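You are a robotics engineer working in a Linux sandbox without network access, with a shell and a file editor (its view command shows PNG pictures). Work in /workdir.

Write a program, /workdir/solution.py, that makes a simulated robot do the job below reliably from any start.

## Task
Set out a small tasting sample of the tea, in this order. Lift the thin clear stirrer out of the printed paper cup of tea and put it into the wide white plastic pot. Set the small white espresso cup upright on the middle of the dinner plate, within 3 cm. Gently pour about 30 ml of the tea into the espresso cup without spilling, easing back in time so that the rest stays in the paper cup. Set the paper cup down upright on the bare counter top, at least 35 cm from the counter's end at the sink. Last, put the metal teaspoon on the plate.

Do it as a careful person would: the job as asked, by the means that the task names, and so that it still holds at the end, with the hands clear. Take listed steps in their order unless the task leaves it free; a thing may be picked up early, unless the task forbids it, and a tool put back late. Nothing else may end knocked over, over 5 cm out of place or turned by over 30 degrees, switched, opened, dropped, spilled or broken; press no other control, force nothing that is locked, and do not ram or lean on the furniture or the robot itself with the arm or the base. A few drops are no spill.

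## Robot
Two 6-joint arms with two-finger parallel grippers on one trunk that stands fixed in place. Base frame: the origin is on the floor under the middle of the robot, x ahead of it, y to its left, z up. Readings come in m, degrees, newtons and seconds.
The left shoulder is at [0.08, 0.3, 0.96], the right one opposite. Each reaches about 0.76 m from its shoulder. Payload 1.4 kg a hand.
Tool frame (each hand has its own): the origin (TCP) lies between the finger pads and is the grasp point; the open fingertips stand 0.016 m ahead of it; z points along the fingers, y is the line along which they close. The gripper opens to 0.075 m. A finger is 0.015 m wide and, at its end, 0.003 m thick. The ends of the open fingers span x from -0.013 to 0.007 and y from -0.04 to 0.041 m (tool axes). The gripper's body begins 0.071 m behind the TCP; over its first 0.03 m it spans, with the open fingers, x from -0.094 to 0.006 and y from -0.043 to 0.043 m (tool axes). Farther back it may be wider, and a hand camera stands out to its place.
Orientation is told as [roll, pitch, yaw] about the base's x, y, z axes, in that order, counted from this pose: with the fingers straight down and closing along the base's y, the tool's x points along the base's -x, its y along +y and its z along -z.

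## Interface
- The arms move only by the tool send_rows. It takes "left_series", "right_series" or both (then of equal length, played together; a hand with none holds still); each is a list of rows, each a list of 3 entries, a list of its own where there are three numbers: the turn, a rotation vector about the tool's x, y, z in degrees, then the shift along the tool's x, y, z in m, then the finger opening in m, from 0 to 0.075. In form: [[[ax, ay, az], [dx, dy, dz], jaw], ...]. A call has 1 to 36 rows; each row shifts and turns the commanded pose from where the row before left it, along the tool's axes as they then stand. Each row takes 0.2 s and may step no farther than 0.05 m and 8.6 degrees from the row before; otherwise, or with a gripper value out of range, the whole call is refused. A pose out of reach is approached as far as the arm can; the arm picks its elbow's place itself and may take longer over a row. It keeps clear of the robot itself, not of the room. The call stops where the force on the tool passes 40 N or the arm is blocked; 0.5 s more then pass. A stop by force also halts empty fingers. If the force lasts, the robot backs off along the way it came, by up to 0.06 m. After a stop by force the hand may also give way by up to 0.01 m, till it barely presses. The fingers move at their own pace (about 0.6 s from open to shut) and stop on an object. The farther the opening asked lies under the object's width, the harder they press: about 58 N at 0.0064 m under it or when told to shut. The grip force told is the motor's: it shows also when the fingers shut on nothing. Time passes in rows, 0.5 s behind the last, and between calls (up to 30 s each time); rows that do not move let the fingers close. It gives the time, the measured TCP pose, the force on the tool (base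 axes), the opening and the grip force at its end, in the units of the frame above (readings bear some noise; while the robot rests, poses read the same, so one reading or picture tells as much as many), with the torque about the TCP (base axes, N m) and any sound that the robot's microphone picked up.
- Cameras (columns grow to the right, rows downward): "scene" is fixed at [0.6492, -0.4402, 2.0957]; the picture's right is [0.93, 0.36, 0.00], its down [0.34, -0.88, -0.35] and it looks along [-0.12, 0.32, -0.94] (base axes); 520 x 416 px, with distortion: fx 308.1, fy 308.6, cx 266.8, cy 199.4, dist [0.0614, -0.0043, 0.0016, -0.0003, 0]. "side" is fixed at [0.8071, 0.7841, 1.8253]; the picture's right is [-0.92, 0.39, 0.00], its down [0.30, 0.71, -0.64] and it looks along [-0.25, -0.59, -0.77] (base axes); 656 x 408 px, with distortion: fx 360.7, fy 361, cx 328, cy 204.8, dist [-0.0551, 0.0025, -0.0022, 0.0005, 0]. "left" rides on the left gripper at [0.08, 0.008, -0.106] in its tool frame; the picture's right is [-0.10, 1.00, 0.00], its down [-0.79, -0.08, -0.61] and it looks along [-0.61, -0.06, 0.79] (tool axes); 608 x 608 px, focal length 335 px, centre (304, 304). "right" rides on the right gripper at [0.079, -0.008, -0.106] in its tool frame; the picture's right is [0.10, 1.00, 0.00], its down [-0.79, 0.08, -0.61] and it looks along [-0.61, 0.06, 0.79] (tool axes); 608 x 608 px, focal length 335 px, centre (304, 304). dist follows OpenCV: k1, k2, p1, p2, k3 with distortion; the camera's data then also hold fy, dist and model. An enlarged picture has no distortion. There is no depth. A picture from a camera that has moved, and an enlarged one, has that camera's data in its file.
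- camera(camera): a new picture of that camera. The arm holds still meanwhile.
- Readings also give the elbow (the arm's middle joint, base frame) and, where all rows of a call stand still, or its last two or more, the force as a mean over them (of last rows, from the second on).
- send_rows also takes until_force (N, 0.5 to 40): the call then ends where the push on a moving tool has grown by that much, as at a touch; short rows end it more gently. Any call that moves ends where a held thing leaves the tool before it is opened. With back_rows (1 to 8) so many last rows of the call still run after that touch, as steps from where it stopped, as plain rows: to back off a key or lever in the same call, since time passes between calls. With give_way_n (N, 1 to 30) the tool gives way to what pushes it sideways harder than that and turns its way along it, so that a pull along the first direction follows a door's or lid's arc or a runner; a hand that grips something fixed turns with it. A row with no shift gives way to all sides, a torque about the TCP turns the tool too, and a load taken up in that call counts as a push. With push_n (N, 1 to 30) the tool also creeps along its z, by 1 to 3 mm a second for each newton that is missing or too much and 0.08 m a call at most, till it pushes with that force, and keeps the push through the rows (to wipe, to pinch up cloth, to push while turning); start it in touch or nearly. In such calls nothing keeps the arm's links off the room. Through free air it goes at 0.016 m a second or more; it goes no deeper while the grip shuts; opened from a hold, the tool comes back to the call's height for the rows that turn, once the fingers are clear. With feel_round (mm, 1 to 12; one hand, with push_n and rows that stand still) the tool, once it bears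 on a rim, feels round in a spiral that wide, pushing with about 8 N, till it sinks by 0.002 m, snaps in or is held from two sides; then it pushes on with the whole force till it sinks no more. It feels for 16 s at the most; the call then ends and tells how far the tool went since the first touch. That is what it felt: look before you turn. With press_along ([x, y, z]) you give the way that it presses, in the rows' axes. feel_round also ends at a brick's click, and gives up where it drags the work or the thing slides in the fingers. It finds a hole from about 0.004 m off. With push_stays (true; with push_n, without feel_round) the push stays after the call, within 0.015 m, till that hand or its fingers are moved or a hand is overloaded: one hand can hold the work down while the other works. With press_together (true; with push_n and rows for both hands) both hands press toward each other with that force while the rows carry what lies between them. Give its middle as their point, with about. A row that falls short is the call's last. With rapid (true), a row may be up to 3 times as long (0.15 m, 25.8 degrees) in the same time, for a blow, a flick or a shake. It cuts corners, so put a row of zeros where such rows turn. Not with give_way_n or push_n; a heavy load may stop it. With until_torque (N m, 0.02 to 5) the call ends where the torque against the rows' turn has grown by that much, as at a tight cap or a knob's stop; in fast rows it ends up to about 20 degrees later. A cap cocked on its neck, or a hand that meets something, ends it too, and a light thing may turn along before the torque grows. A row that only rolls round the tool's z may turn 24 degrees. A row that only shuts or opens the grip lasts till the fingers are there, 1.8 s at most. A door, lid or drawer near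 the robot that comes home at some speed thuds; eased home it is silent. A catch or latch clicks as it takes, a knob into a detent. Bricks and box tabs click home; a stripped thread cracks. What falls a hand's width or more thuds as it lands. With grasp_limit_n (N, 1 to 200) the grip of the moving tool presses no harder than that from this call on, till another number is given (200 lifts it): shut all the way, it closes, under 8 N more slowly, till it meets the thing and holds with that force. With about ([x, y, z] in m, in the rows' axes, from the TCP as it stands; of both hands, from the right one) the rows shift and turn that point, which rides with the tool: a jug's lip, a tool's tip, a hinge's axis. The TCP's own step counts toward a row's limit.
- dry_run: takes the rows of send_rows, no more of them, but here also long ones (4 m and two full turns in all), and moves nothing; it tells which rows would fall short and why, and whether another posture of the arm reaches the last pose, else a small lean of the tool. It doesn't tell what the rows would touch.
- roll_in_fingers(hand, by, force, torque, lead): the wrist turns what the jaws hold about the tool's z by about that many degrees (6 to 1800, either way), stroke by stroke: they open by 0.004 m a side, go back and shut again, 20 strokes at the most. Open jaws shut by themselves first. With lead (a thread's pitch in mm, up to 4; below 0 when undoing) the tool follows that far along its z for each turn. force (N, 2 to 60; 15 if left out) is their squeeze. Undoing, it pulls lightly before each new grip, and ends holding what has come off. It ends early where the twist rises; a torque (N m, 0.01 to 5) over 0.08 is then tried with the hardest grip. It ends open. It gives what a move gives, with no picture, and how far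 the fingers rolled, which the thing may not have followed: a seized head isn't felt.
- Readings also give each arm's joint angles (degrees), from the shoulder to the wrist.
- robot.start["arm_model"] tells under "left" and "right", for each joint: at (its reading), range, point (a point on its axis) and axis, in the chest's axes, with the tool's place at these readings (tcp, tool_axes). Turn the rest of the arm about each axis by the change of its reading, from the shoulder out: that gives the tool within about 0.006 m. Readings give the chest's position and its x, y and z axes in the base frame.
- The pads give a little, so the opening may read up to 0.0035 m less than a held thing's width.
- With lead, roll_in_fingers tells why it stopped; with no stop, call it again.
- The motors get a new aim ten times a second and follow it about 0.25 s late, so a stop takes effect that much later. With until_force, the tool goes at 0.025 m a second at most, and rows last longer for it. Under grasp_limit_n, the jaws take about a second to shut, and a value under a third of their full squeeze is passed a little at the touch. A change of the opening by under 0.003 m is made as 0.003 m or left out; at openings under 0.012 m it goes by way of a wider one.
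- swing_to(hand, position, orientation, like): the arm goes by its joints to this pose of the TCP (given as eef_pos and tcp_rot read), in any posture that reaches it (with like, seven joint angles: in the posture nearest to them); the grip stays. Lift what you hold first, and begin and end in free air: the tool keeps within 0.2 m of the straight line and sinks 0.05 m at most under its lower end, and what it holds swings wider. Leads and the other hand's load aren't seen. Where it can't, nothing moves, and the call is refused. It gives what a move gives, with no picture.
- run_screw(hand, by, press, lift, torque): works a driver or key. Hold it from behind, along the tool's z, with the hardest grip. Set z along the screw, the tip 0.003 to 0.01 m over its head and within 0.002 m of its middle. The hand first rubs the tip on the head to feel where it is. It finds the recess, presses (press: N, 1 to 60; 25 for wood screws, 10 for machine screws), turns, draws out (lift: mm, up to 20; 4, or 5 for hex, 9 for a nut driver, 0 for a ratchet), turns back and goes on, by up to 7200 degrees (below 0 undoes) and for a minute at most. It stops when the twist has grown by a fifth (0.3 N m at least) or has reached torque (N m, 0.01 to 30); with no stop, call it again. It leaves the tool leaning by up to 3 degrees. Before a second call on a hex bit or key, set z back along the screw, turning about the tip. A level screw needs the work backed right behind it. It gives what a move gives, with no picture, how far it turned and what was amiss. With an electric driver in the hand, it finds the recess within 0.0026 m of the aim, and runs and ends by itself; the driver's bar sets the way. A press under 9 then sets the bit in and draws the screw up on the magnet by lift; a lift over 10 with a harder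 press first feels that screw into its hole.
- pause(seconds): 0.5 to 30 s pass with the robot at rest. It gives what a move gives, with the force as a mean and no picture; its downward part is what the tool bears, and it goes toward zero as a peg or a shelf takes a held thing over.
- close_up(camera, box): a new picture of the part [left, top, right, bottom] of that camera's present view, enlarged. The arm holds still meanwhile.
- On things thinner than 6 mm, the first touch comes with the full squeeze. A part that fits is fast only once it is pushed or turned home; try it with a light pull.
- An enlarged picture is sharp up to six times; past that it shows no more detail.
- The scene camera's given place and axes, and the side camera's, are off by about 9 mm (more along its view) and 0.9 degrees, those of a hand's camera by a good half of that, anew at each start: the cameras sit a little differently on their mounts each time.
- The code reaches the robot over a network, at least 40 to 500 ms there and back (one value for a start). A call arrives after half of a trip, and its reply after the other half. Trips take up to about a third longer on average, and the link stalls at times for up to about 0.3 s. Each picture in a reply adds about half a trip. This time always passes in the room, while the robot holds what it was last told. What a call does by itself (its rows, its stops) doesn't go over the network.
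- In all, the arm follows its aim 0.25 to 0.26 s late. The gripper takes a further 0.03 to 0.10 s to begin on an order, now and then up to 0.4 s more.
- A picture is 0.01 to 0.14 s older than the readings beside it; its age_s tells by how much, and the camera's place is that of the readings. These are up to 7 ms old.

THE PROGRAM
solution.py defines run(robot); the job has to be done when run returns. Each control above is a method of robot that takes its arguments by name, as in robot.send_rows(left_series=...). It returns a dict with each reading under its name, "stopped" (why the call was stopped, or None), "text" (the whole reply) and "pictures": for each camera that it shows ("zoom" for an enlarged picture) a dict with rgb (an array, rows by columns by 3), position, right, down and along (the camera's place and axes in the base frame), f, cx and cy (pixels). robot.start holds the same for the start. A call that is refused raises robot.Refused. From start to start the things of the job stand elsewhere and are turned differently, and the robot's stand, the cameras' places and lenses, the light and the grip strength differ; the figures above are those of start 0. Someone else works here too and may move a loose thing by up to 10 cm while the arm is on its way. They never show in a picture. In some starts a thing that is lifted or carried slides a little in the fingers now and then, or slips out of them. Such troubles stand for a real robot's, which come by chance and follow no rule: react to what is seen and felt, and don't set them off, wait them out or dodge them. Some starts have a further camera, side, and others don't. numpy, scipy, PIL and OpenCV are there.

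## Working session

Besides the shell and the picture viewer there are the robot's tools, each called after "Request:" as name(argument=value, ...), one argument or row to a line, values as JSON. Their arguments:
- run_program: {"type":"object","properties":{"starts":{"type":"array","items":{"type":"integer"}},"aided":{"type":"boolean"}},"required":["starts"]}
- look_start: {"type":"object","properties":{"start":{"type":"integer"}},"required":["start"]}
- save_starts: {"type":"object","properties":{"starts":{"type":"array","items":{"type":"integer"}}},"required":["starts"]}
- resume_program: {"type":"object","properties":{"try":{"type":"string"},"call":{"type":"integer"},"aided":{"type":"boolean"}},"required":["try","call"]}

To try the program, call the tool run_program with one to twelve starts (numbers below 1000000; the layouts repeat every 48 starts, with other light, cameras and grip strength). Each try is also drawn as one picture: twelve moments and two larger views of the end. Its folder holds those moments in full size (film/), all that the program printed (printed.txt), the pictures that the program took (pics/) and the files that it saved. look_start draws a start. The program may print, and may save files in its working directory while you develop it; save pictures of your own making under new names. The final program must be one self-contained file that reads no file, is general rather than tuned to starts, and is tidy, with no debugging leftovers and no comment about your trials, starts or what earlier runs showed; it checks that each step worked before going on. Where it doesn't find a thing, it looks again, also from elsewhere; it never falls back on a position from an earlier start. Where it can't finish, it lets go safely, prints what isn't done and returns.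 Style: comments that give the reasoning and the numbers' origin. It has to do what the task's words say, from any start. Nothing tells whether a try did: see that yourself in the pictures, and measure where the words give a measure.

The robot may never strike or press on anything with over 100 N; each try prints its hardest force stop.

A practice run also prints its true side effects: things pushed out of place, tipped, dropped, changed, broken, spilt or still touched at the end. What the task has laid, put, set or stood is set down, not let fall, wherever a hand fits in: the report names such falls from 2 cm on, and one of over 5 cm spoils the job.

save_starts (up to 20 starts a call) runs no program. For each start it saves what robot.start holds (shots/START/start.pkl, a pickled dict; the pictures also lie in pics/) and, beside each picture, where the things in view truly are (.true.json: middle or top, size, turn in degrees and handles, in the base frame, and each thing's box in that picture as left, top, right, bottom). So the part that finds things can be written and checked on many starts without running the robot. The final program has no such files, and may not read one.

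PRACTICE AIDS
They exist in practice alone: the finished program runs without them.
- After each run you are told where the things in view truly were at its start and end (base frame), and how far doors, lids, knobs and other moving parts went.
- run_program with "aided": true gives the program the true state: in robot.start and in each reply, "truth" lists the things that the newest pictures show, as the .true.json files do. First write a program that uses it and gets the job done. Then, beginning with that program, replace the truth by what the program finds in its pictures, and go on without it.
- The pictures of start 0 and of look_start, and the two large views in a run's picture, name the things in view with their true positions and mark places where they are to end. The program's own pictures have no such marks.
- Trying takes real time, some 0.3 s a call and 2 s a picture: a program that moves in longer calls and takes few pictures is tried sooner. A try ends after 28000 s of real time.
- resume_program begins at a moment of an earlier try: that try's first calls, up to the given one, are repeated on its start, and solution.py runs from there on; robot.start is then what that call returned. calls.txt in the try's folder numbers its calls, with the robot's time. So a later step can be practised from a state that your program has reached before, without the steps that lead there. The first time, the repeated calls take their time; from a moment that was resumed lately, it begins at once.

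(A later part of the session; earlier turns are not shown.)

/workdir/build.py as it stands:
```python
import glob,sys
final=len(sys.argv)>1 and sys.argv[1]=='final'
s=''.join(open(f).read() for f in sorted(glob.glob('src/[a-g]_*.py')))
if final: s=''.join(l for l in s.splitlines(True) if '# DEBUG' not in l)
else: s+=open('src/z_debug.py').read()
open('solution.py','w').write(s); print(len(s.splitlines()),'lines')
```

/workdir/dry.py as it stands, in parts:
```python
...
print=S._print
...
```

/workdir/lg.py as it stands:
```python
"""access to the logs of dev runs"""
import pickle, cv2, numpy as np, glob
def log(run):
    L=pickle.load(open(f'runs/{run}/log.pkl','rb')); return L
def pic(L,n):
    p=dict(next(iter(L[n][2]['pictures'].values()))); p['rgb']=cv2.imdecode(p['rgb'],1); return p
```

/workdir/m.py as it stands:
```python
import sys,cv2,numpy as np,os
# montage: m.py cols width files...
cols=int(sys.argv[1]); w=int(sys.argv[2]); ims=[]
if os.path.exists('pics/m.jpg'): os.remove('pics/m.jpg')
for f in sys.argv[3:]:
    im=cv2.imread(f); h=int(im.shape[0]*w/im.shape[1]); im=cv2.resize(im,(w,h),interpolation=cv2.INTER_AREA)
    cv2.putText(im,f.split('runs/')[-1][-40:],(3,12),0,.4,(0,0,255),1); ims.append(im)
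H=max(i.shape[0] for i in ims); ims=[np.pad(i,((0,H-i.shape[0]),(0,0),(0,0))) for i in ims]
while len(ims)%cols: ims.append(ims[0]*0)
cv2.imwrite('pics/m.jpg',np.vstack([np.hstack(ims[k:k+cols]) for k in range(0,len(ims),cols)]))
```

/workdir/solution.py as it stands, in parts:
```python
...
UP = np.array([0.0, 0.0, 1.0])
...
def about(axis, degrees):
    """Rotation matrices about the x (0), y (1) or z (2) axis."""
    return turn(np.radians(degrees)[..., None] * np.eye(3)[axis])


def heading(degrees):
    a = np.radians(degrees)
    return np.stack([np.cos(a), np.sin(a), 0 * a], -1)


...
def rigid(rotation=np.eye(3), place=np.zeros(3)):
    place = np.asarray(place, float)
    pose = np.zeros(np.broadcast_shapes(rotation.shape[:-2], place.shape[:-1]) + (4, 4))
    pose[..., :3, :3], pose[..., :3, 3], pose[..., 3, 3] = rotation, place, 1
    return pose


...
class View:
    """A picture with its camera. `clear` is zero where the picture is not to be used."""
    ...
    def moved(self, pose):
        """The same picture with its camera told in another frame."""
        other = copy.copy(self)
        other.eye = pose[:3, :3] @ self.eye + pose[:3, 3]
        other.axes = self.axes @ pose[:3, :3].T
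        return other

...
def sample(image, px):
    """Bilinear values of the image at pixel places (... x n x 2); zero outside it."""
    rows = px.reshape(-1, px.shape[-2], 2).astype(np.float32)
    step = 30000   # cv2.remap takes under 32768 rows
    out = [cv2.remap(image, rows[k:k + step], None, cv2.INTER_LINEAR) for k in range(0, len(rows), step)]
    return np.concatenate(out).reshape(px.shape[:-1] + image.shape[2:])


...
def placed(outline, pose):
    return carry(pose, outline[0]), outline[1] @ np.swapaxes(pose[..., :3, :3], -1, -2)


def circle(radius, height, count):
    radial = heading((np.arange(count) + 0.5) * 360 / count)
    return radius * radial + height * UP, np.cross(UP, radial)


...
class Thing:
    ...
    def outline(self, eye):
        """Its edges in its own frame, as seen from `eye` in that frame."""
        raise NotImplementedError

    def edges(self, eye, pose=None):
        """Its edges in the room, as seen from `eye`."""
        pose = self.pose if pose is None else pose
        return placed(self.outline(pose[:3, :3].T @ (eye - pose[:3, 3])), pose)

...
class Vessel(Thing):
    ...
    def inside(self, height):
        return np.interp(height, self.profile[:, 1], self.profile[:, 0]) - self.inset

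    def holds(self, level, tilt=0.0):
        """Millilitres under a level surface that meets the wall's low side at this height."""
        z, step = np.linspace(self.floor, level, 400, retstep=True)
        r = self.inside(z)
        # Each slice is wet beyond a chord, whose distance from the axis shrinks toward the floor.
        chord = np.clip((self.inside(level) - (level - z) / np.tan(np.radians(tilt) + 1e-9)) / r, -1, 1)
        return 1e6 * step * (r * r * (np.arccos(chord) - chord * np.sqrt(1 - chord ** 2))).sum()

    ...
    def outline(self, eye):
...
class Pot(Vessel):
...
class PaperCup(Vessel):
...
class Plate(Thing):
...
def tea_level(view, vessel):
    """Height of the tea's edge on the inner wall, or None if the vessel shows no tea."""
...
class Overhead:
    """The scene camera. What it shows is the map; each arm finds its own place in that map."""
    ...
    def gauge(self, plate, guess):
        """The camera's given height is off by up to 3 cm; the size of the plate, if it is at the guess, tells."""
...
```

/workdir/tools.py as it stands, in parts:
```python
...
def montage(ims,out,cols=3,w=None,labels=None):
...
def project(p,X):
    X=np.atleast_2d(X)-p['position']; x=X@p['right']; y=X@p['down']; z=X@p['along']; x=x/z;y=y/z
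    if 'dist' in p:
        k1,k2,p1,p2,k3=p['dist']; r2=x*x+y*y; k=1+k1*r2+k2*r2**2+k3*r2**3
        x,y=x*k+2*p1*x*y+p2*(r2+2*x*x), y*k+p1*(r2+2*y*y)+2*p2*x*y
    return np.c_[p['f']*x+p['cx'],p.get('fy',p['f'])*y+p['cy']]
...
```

View /workdir/pics/m.jpg

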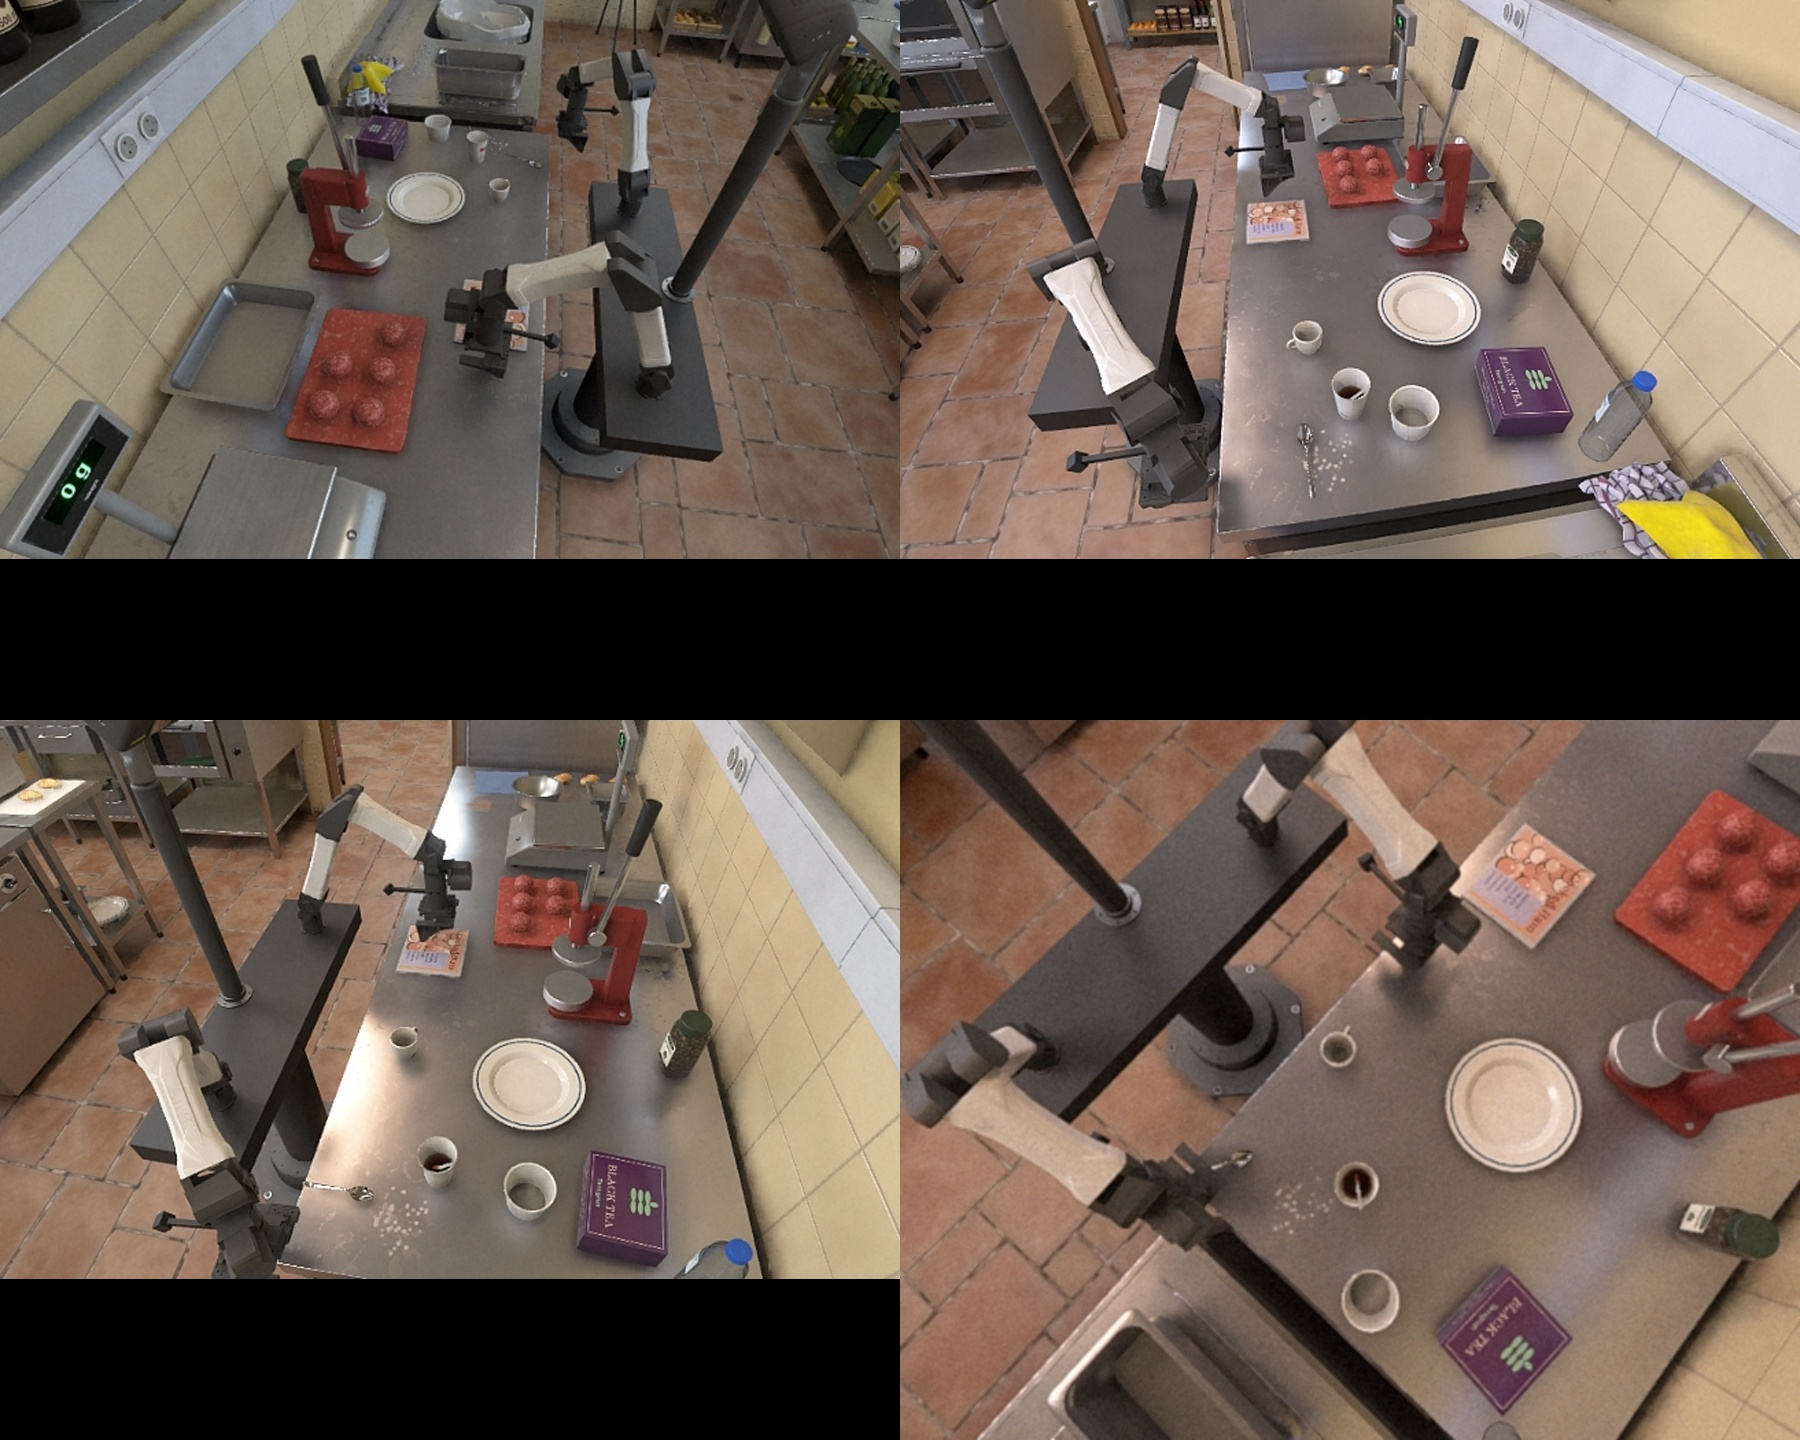

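```bash
cd /workdir && python - <<'E'
import glob,re,collections,numpy as np
D=collections.defaultdict(list)
for f in sorted(glob.glob('runs/0[01][09]_*/trace.txt')):
    for l in open(f):
        m=re.match(r'\s+\d+ (sight|examine|grip) ([a-z ]+) ([\d.]+)',l)
        if m: D[m[1],m[2]].append(float(m[3]))
for k,v in sorted(D.items()): print(k,len(v),np.sort(v)[:14],np.median(v))
E
grep -v "^[0-9]* t=" runs/009_start41/trace.txt | tail -32 | cut -c1-130; cat dry.py fmt.py
```

```text
('examine', 'dinner plate') 77 [0.98 0.99 0.99 0.99 0.99 0.99 0.99 0.99 0.99 0.99 0.99 0.99 0.99 0.99] 1.0
('examine', 'espresso cup') 69 [0.08 0.14 0.74 0.75 0.77 0.77 0.77 0.77 0.77 0.78 0.78 0.78 0.79 0.79] 0.91
('examine', 'paper cup') 67 [0.23 0.31 0.32 0.32 0.34 0.35 0.43 0.43 0.62 0.62 0.62 0.68 0.68 0.69] 0.83
('examine', 'plastic pot') 59 [0.55 0.57 0.57 0.58 0.59 0.59 0.59 0.59 0.6  0.61 0.72 0.73 0.73 0.73] 0.92
('examine', 'teaspoon') 63 [0.31 0.39 0.4  0.41 0.49 0.51 0.51 0.52 0.53 0.53 0.54 0.54 0.54 0.54] 0.64
('grip', 'espresso cup') 28 [0.67 0.71 0.72 0.74 0.75 0.78 0.78 0.79 0.8  0.81 0.81 0.82 0.82 0.82] 0.82
('grip', 'paper cup') 65 [0.47 0.65 0.67 0.67 0.68 0.68 0.69 0.69 0.7  0.7  0.7  0.7  0.71 0.71] 0.75
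('sight', 'dinner plate') 83 [0.73 0.74 0.75 0.76 0.76 0.78 0.79 0.8  0.81 0.82 0.83 0.83 0.84 0.84] 0.9
('sight', 'espresso cup') 38 [0.35 0.4  0.67 0.71 0.72 0.73 0.74 0.76 0.76 0.78 0.8  0.81 0.82 0.82] 0.85
('sight', 'paper cup') 60 [0.7  0.7  0.73 0.74 0.75 0.76 0.76 0.76 0.77 0.77 0.77 0.77 0.77 0.78] 0.82
('sight', 'plastic pot') 10 [0.76 0.77 0.79 0.79 0.79 0.81 0.87 0.88 0.91 0.94] 0.8
('sight', 'teaspoon') 20 [0.24 0.28 0.31 0.33 0.4  0.49 0.57 0.63 0.64 0.66 0.67 0.68 0.7  0.72] 0.665
  134 stirrer in paper cup -4.65 lean 95.0 15.0
  134 stirrer in plastic pot 39.25 lean 74.0 53.0
  map tea 38.5 sample 36.3 handle -174.0 front/end 0.293 -0.700 real 682
While trying to put the teaspoon on the plate: neither arm can reach the teaspoon and take it on.
  135 examine dinner plate 1.0 [ 0.7525 -0.2653  0.85  ] -0.0
  136 examine plastic pot 0.97 [ 0.6385 -0.5495  0.85  ] 0.0
  137 examine paper cup 0.62 [ 0.5833 -0.0818  0.85  ] 23.0
  138 examine espresso cup 0.78 [ 0.7543 -0.2649  0.855 ] -174.0
  139 examine teaspoon 0.64 [ 0.8094 -0.5636  0.85  ] -97.0
  140 stirrer in paper cup -4.71 lean 107.0 15.0
  140 stirrer in plastic pot 38.93 lean 74.0 53.0
  map tea 40.4 sample 36.3 handle -174.0 front/end 0.293 -0.700 real 703
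While trying to put the teaspoon on the plate: neither arm can reach the teaspoon and take it on.
  141 examine dinner plate 1.0 [ 0.7525 -0.2653  0.85  ] -0.0
  142 examine plastic pot 0.97 [ 0.6385 -0.5495  0.85  ] 0.0
  143 examine paper cup 0.85 [ 0.5848 -0.0816  0.85  ] 23.0
  144 examine espresso cup 0.79 [ 0.7543 -0.2649  0.855 ] -174.0
  145 examine teaspoon 0.64 [ 0.8094 -0.5636  0.85  ] -97.0
  146 stirrer in paper cup -4.67 lean 105.0 15.0
  146 stirrer in plastic pot 39.71 lean 75.0 53.0
  map tea 39.3 sample 36.3 handle -174.0 front/end 0.293 -0.700 real 724
While trying to put the teaspoon on the plate: neither arm can reach the teaspoon and take it on.
  147 examine dinner plate 1.0 [ 0.7525 -0.2653  0.85  ] -0.0
  148 examine plastic pot 0.96 [ 0.6385 -0.5495  0.85  ] 0.0
  149 examine paper cup 0.62 [ 0.5833 -0.0818  0.85  ] 23.0
  150 examine espresso cup 0.77 [ 0.7543 -0.2649  0.855 ] -174.0
  151 examine teaspoon 0.62 [ 0.8104 -0.548   0.85  ] -99.0
  152 stirrer in paper cup -4.64 lean 102.0 21.0
  152 stirrer in plastic pot 39.17 lean 74.0 53.0
  map tea 40.0 sample 36.3 handle -174.0 front/end 0.293 -0.700 real 745
Giving up: five attempts to put the teaspoon on the plate have failed.
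Not done: put the teaspoon on the plate.
"""dry run of the job's planning on a kinematic fake, with the truth in place of the pictures"""
import sys, time, traceback, numpy as np, importlib
import tools, fake
import solution as S
from solution import *
S.print=lambda *a: S.out(*a)
def dry(start, verbose=False):
    S.LINES.clear(); S.LOG.clear()
    T=tools.truth(start); rb=fake.Fake(start); job=S.Job(rb)
    def pos(n): t=T[n]; return np.array(t.get('centre',t.get('top')))
    cup=pos('paper cup'); 
    ey=T['espresso cup']['yaw']
    job.plate.pose=rigid(place=[*pos('dinner plate')[:2],.85]); job.pot.pose=rigid(place=[*pos('plastic pot')[:2],.85]); job.cup.pose=rigid(place=[*cup[:2],.85])
    job.espresso.pose=rigid(about(2,ey),[*(pos('espresso cup')-.01*heading(ey))[:2],.85])
    if 'teaspoon' in T: job.spoon.pose=rigid(about(2,T['teaspoon']['yaw']),[*pos('teaspoon')[:2],.85])
    else: return 'nospoon'
    job.stirrer.pose=rigid(about(2,-38.)@about(1,28.),job.cup.place+[0,0,.005]-.02*heading(-38.)); job.stirrer.vessel=job.cup
    for t in job.standing(): t.seen=True
    job.tea=75.
    chart=job.overhead.chart(); job.front,job.end=counter_edges(chart,job.plate)
    room=bare_room(chart,job.front,job.end); job.bare=np.dstack([chart.ground[...,:2],room])[::8,::8].reshape(-1,3)
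    job.locate=lambda *a,**k:None
    end=job.end; job.end=-9.
    job.aim=lambda *a,**k:None
    def find():
        if np.linalg.norm((job.stirrer.place-job.pot.place)[:2])<.04: job.stirrer.vessel=job.pot
    def survey():
        loaded=next((a for a in job.arms if a.load is not None),None)
        for a in job.arms:
            if a is not loaded: job.rest(a)
        if loaded is None: find()
        else: job.step_aside(loaded,job.pot if loaded.load is job.stirrer else job.plate,.03)
        job.sample=75-job.tea
    job.survey=survey
    def cal(arm):
        if arm.usual: return
        middle=np.mean([t.place for t in job.landmarks()],axis=0); arm.jaw=OPEN
        job.travel(arm,arm.facing(arm.azimuth_of(middle),.36,COUNTER+.25,48)); arm.usual=arm.offset,arm.twist
    job.calibrate=cal
    def first():
        for a in job.arms: job.rest(a)
        job.end=end; job.calibrate(job.arms[0])
    job.first_survey=first
    for a in job.arms:
        a.sight=lambda *x:True; a.picture=lambda:None
        a.holding=lambda a=a:a.load is not None
        a.touch_down=lambda goal,a=a:a.slide(goal,.04)
    t0=time.time(); res='ok'
    try: job.work()
    except Exception as e: res=traceback.format_exc() if not isinstance(e,Trouble) else str(e)
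    info=[l.strip() for l in S.LINES if l.startswith(('  plan','While','  pour'))]
    if verbose: print('\n'.join(S.LINES))
    return '%s | sim %.0f s, %d calls, cpu %.0f s\n     '%(res,rb.r['time_s'],rb.calls,time.time()-t0)+'\n     '.join(info)
print=S._print
if __name__=='__main__':
    ss=[int(a) for a in sys.argv[1:]]
    for s in ss or [s for s in tools.starts() if s<48]: print(s,dry(s,len(ss)==1),flush=True)
import sys,re
t=sys.stdin.read()
t=t.replace('\n     ',' ; ').replace('plan ','').replace(' pitch','').replace('.0 ',' ').replace('espresso cup','esp').replace('paper cup','cup').replace('right','R').replace('left','L').replace('teaspoon','sp').replace('stirrer','st')
t=re.sub(r'(; While[^;\n]*)(\s*\1)+',r'\1 (rep)',t)
t=re.sub(r'75\.\s+57\.26\s+64\.8','',t)
print(re.sub(' +',' ',t))
```

```bash
cd /workdir && grep "teaspoon" runs/009_start41/trace.txt | head -12; R=runs/009_start41; ls $R | grep "chart\|teaspoon" | head; python m.py 3 600 $(ls $R/chart* | head -1) $(ls $R/dbg*examine_teasp* | head -2)
```

```text
  19 peak teaspoon 0.55 [ 0.8153 -0.557   0.85  ] -84.0
  20 examine teaspoon 0.54 [ 0.8123 -0.5588  0.85  ] -88.0
  48 examine teaspoon 0.54 [ 0.8091 -0.5637  0.85  ] -95.0
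  76 examine teaspoon 0.7 [ 0.8091 -0.5627  0.85  ] -98.0
  121 examine teaspoon 0.67 [ 0.8093 -0.5636  0.85  ] -97.0
While trying to put the teaspoon on the plate: neither arm can reach the teaspoon and take it on.
  127 examine teaspoon 0.63 [ 0.8093 -0.5635  0.85  ] -97.0
While trying to put the teaspoon on the plate: neither arm can reach the teaspoon and take it on.
  133 examine teaspoon 0.63 [ 0.8093 -0.5636  0.85  ] -97.0
While trying to put the teaspoon on the plate: neither arm can reach the teaspoon and take it on.
  139 examine teaspoon 0.64 [ 0.8094 -0.5636  0.85  ] -97.0
While trying to put the teaspoon on the plate: neither arm can reach the teaspoon and take it on.
chart_019.png
dbg_020_examine_teaspoon.jpg
dbg_048_examine_teaspoon.jpg
dbg_076_examine_teaspoon.jpg
dbg_121_examine_teaspoon.jpg
dbg_127_examine_teaspoon.jpg
dbg_133_examine_teaspoon.jpg
dbg_139_examine_teaspoon.jpg
dbg_145_examine_teaspoon.jpg
dbg_151_examine_teaspoon.jpg
```

View /workdir/pics/m.jpg

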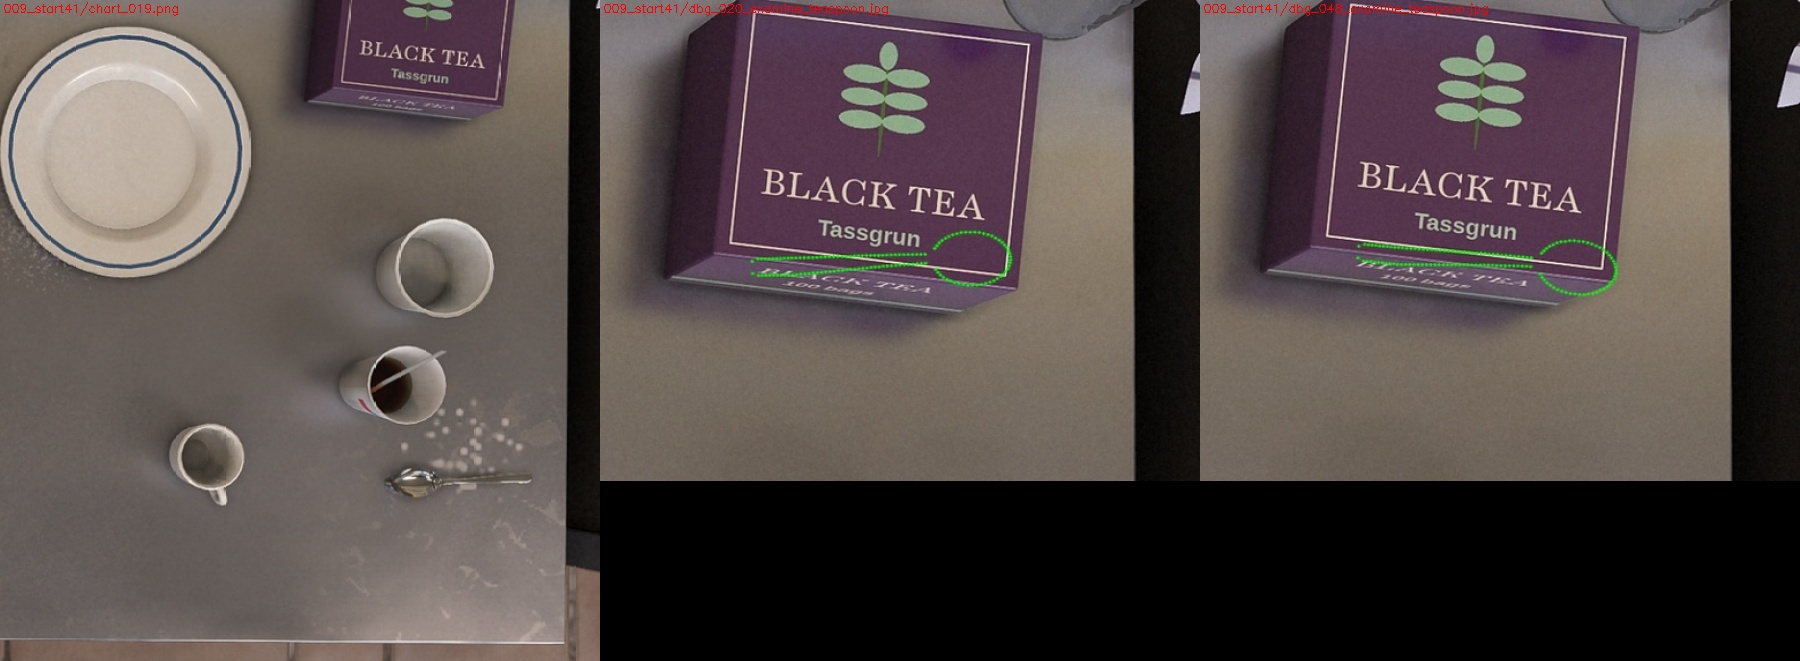

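```bash
cd /workdir
cat > ex.py <<'E'
"""all 'examine' events of dev runs, as (run, n, name, share, pose, View)"""
import glob,re,numpy as np
from lg import *
import solution as S
def events(pattern,names):
    for f in sorted(glob.glob(f'runs/{pattern}/trace.txt')):
        run=f.split('/')[1]; L=None; corr=None
        for l in open(f):
            m=re.match(r'\s+(\d+) examine ([a-z ]+) ([\d.]+) \[(.*)\] (\S+)',l)
            if not m: continue
            L=L or log(run); n=int(m[1]); pose=S.rigid(S.about(2,float(m[5])),np.array(m[4].split(),float))
            if L[n][0]!='close_up': continue
            if corr is None:
                o=S.Overhead.__new__(S.Overhead); o.correction=None
                k=[k for k in range(n) if L[k][0]=='close_up'][-1]
                o.close_up=lambda *a,k=k:S.View(pic(L,k)); o.gauge(S.Plate(),pose); corr=o.correction
            if m[2] in names and L[n][1]['camera']=='scene': yield run,n,m[2],float(m[3]),pose,S.View(pic(L,n)).moved(corr)
def draw(view,outline,zoom=1):
    im=cv2.resize(view.rgb[:,:,::-1].astype(np.uint8),None,fx=zoom,fy=zoom,interpolation=cv2.INTER_CUBIC)
    for u in (view.project(outline[0])+.5)*zoom-.5: cv2.circle(im,(int(u[0]*16),int(u[1]*16)),12,(0,255,0),-1,cv2.LINE_AA,4)
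    return im
E
python build.py; cat > t.py <<'E'
from ex import *
from tools import montage
ims=[];lab=[]
seen=set()
for run,n,name,share,pose,view in events('0[01][09]_*',['paper cup','plastic pot']):
    if share<0.65 and (run,name) not in seen:
        seen.add((run,name))
        t=S.PaperCup() if name=='paper cup' else S.Pot()
        im=draw(view,t.edges(view.eye,pose),2); u=view.project(pose[:3,3]+[0,0,.04])*2
        ims.append(cv2.getRectSubPix(im,(560,560),tuple(u))); lab.append(f'{run} {n} {share}')
montage(ims,'pics/m.jpg',4,470,lab)
E
rm -f pics/m.jpg; python t.py
```

```text
1704 lines
```

View /workdir/pics/m.jpg

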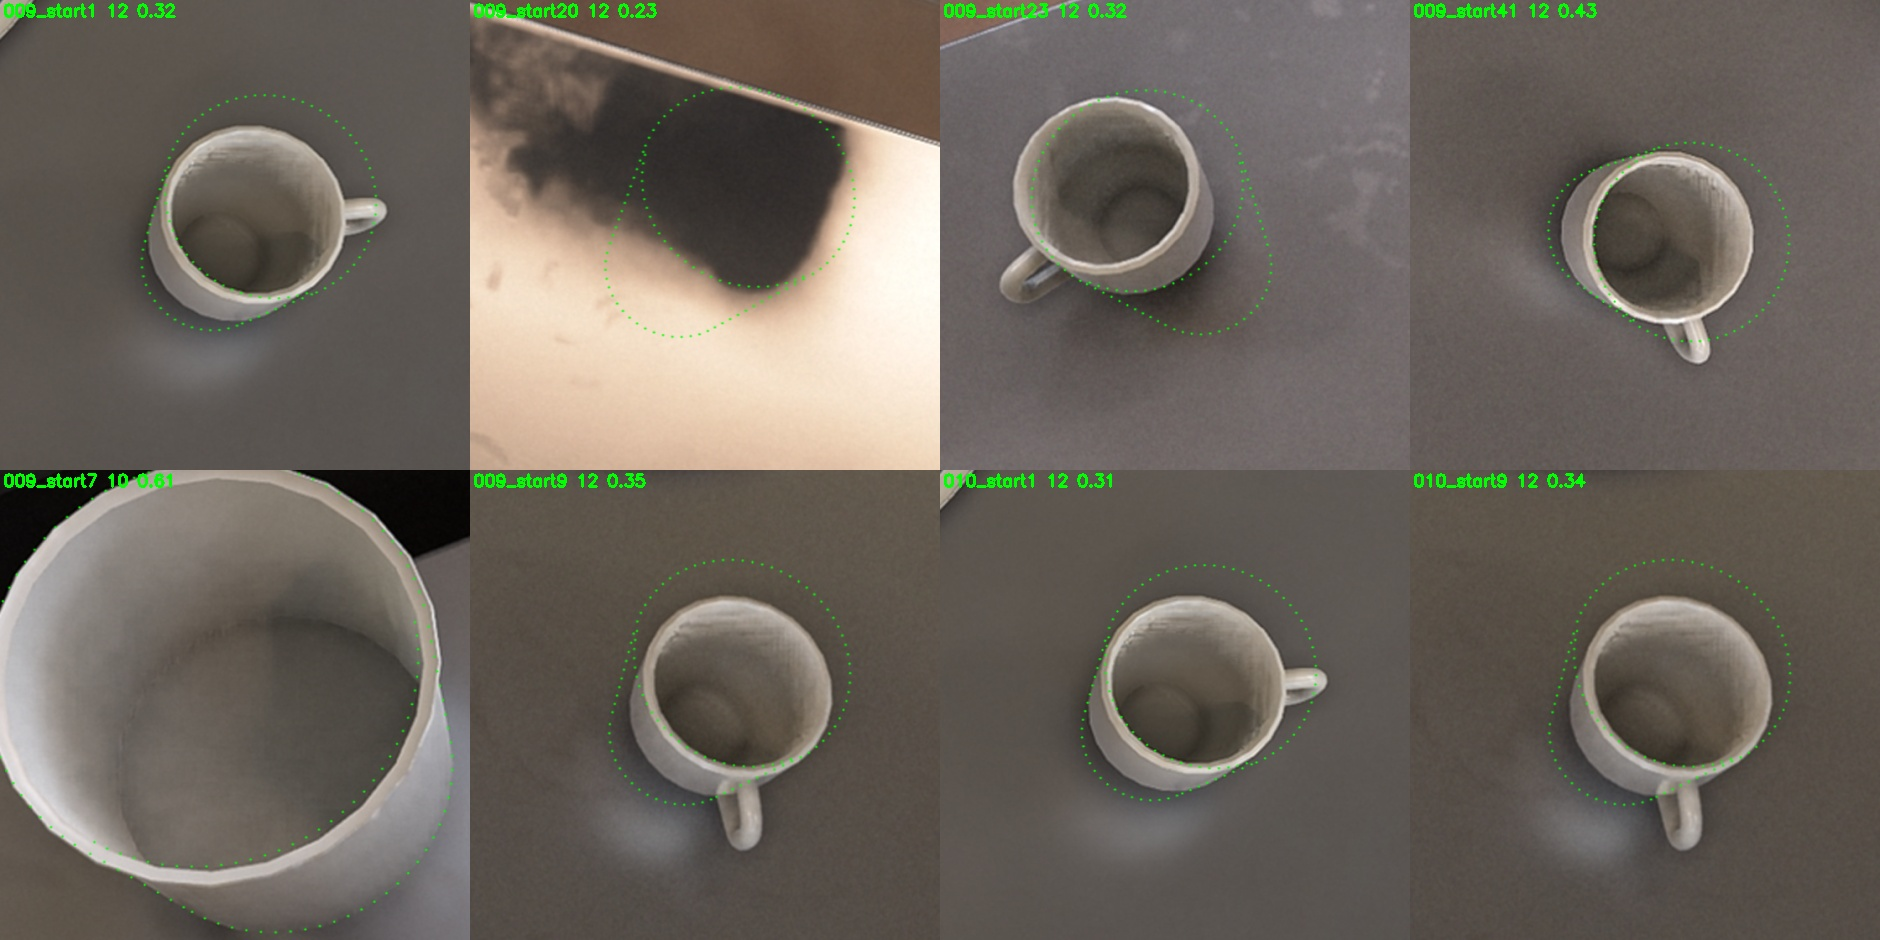

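```bash
cd /workdir && cat > t.py <<'E'
from ex import *
from tools import montage
from solution import *
print=S._print
ims=[];lab=[]
for run,n,name,share,pose,view in events('009_start7',['paper cup']):
    if n in (87,131):
        v=S.PaperCup(); v.pose=pose
        levels = np.arange(v.floor + 0.001, v.height - 0.008, 0.001)[:, None, None]
        out = heading(np.arange(0, 360, 3.0))
        edge = v.place + v.inside(levels) * out + levels * UP
        shows = v.shows(edge, view.eye) * sample(view.clear, view.project(edge))
        tea, wet, dry, wall = ((sample(view.lab, view.project(edge + side * out)) * shows[..., None]).sum(1) / (shows.sum(1)[:, None] + 10) + 1e-6 for side in (-0.005, -0.0008, 0.0008, 0.002))
        for k in range(14,50,2): print(n,levels[k].item().__round__(4), round(v.holds(levels[k].item()),1), (dry-wet)[k,0].round(1), (tea[k, 1] / tea[k, 0] - wall[k, 1] / wall[k, 0]).round(2))
        print(view.eye, pose[:3,3])
        l=tea_level(view,v); im=draw(view,placed(circle(v.inside(l),l,40),pose),3); u=view.project(pose[:3,3]+[0,0,.04])*3
        ims.append(cv2.getRectSubPix(im,(760,760),tuple(u))); lab.append(f'{run} {n} {l}')
montage(ims,'pics/m.jpg',2,None,lab)
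E
rm -f pics/m.jpg; python t.py
```

```text
87 0.018 24.0 0.9 0.5
87 0.02 27.5 1.2 0.55
87 0.022 31.1 1.5 0.53
87 0.024 34.8 1.8 0.52
87 0.026 38.5 2.5 0.54
87 0.028 42.3 3.6 0.59
87 0.03 46.2 4.6 0.67
87 0.032 50.2 5.5 0.76
87 0.034 54.3 6.7 0.84
87 0.036 58.4 7.3 0.89
87 0.038 62.7 7.5 0.91
87 0.04 67.0 9.9 0.88
87 0.042 71.4 15.9 0.8
87 0.044 75.9 13.2 0.7
87 0.046 80.5 7.6 0.55
87 0.048 85.1 6.2 0.38
87 0.05 89.9 5.2 0.24
87 0.052 94.7 4.7 0.13
[ 0.52833465 -0.06647473  2.00545083] [ 0.5623 -0.4155  0.85  ]
131 0.018 24.0 4.4 0.97
131 0.02 27.5 6.4 0.97
131 0.022 31.1 8.3 0.97
131 0.024 34.8 9.9 0.97
131 0.026 38.5 11.5 0.97
131 0.028 42.3 12.2 0.97
131 0.03 46.2 12.0 0.95
131 0.032 50.2 11.9 0.91
131 0.034 54.3 12.2 0.86
131 0.036 58.4 12.4 0.8
131 0.038 62.7 12.2 0.74
131 0.04 67.0 11.5 0.66
131 0.042 71.4 11.0 0.57
131 0.044 75.9 10.6 0.48
131 0.046 80.5 10.2 0.39
131 0.048 85.1 9.5 0.31
131 0.05 89.9 8.5 0.25
131 0.052 94.7 7.5 0.2
[ 0.52833465 -0.06647473  2.00545083] [ 0.5108 -0.023   0.85  ]
```

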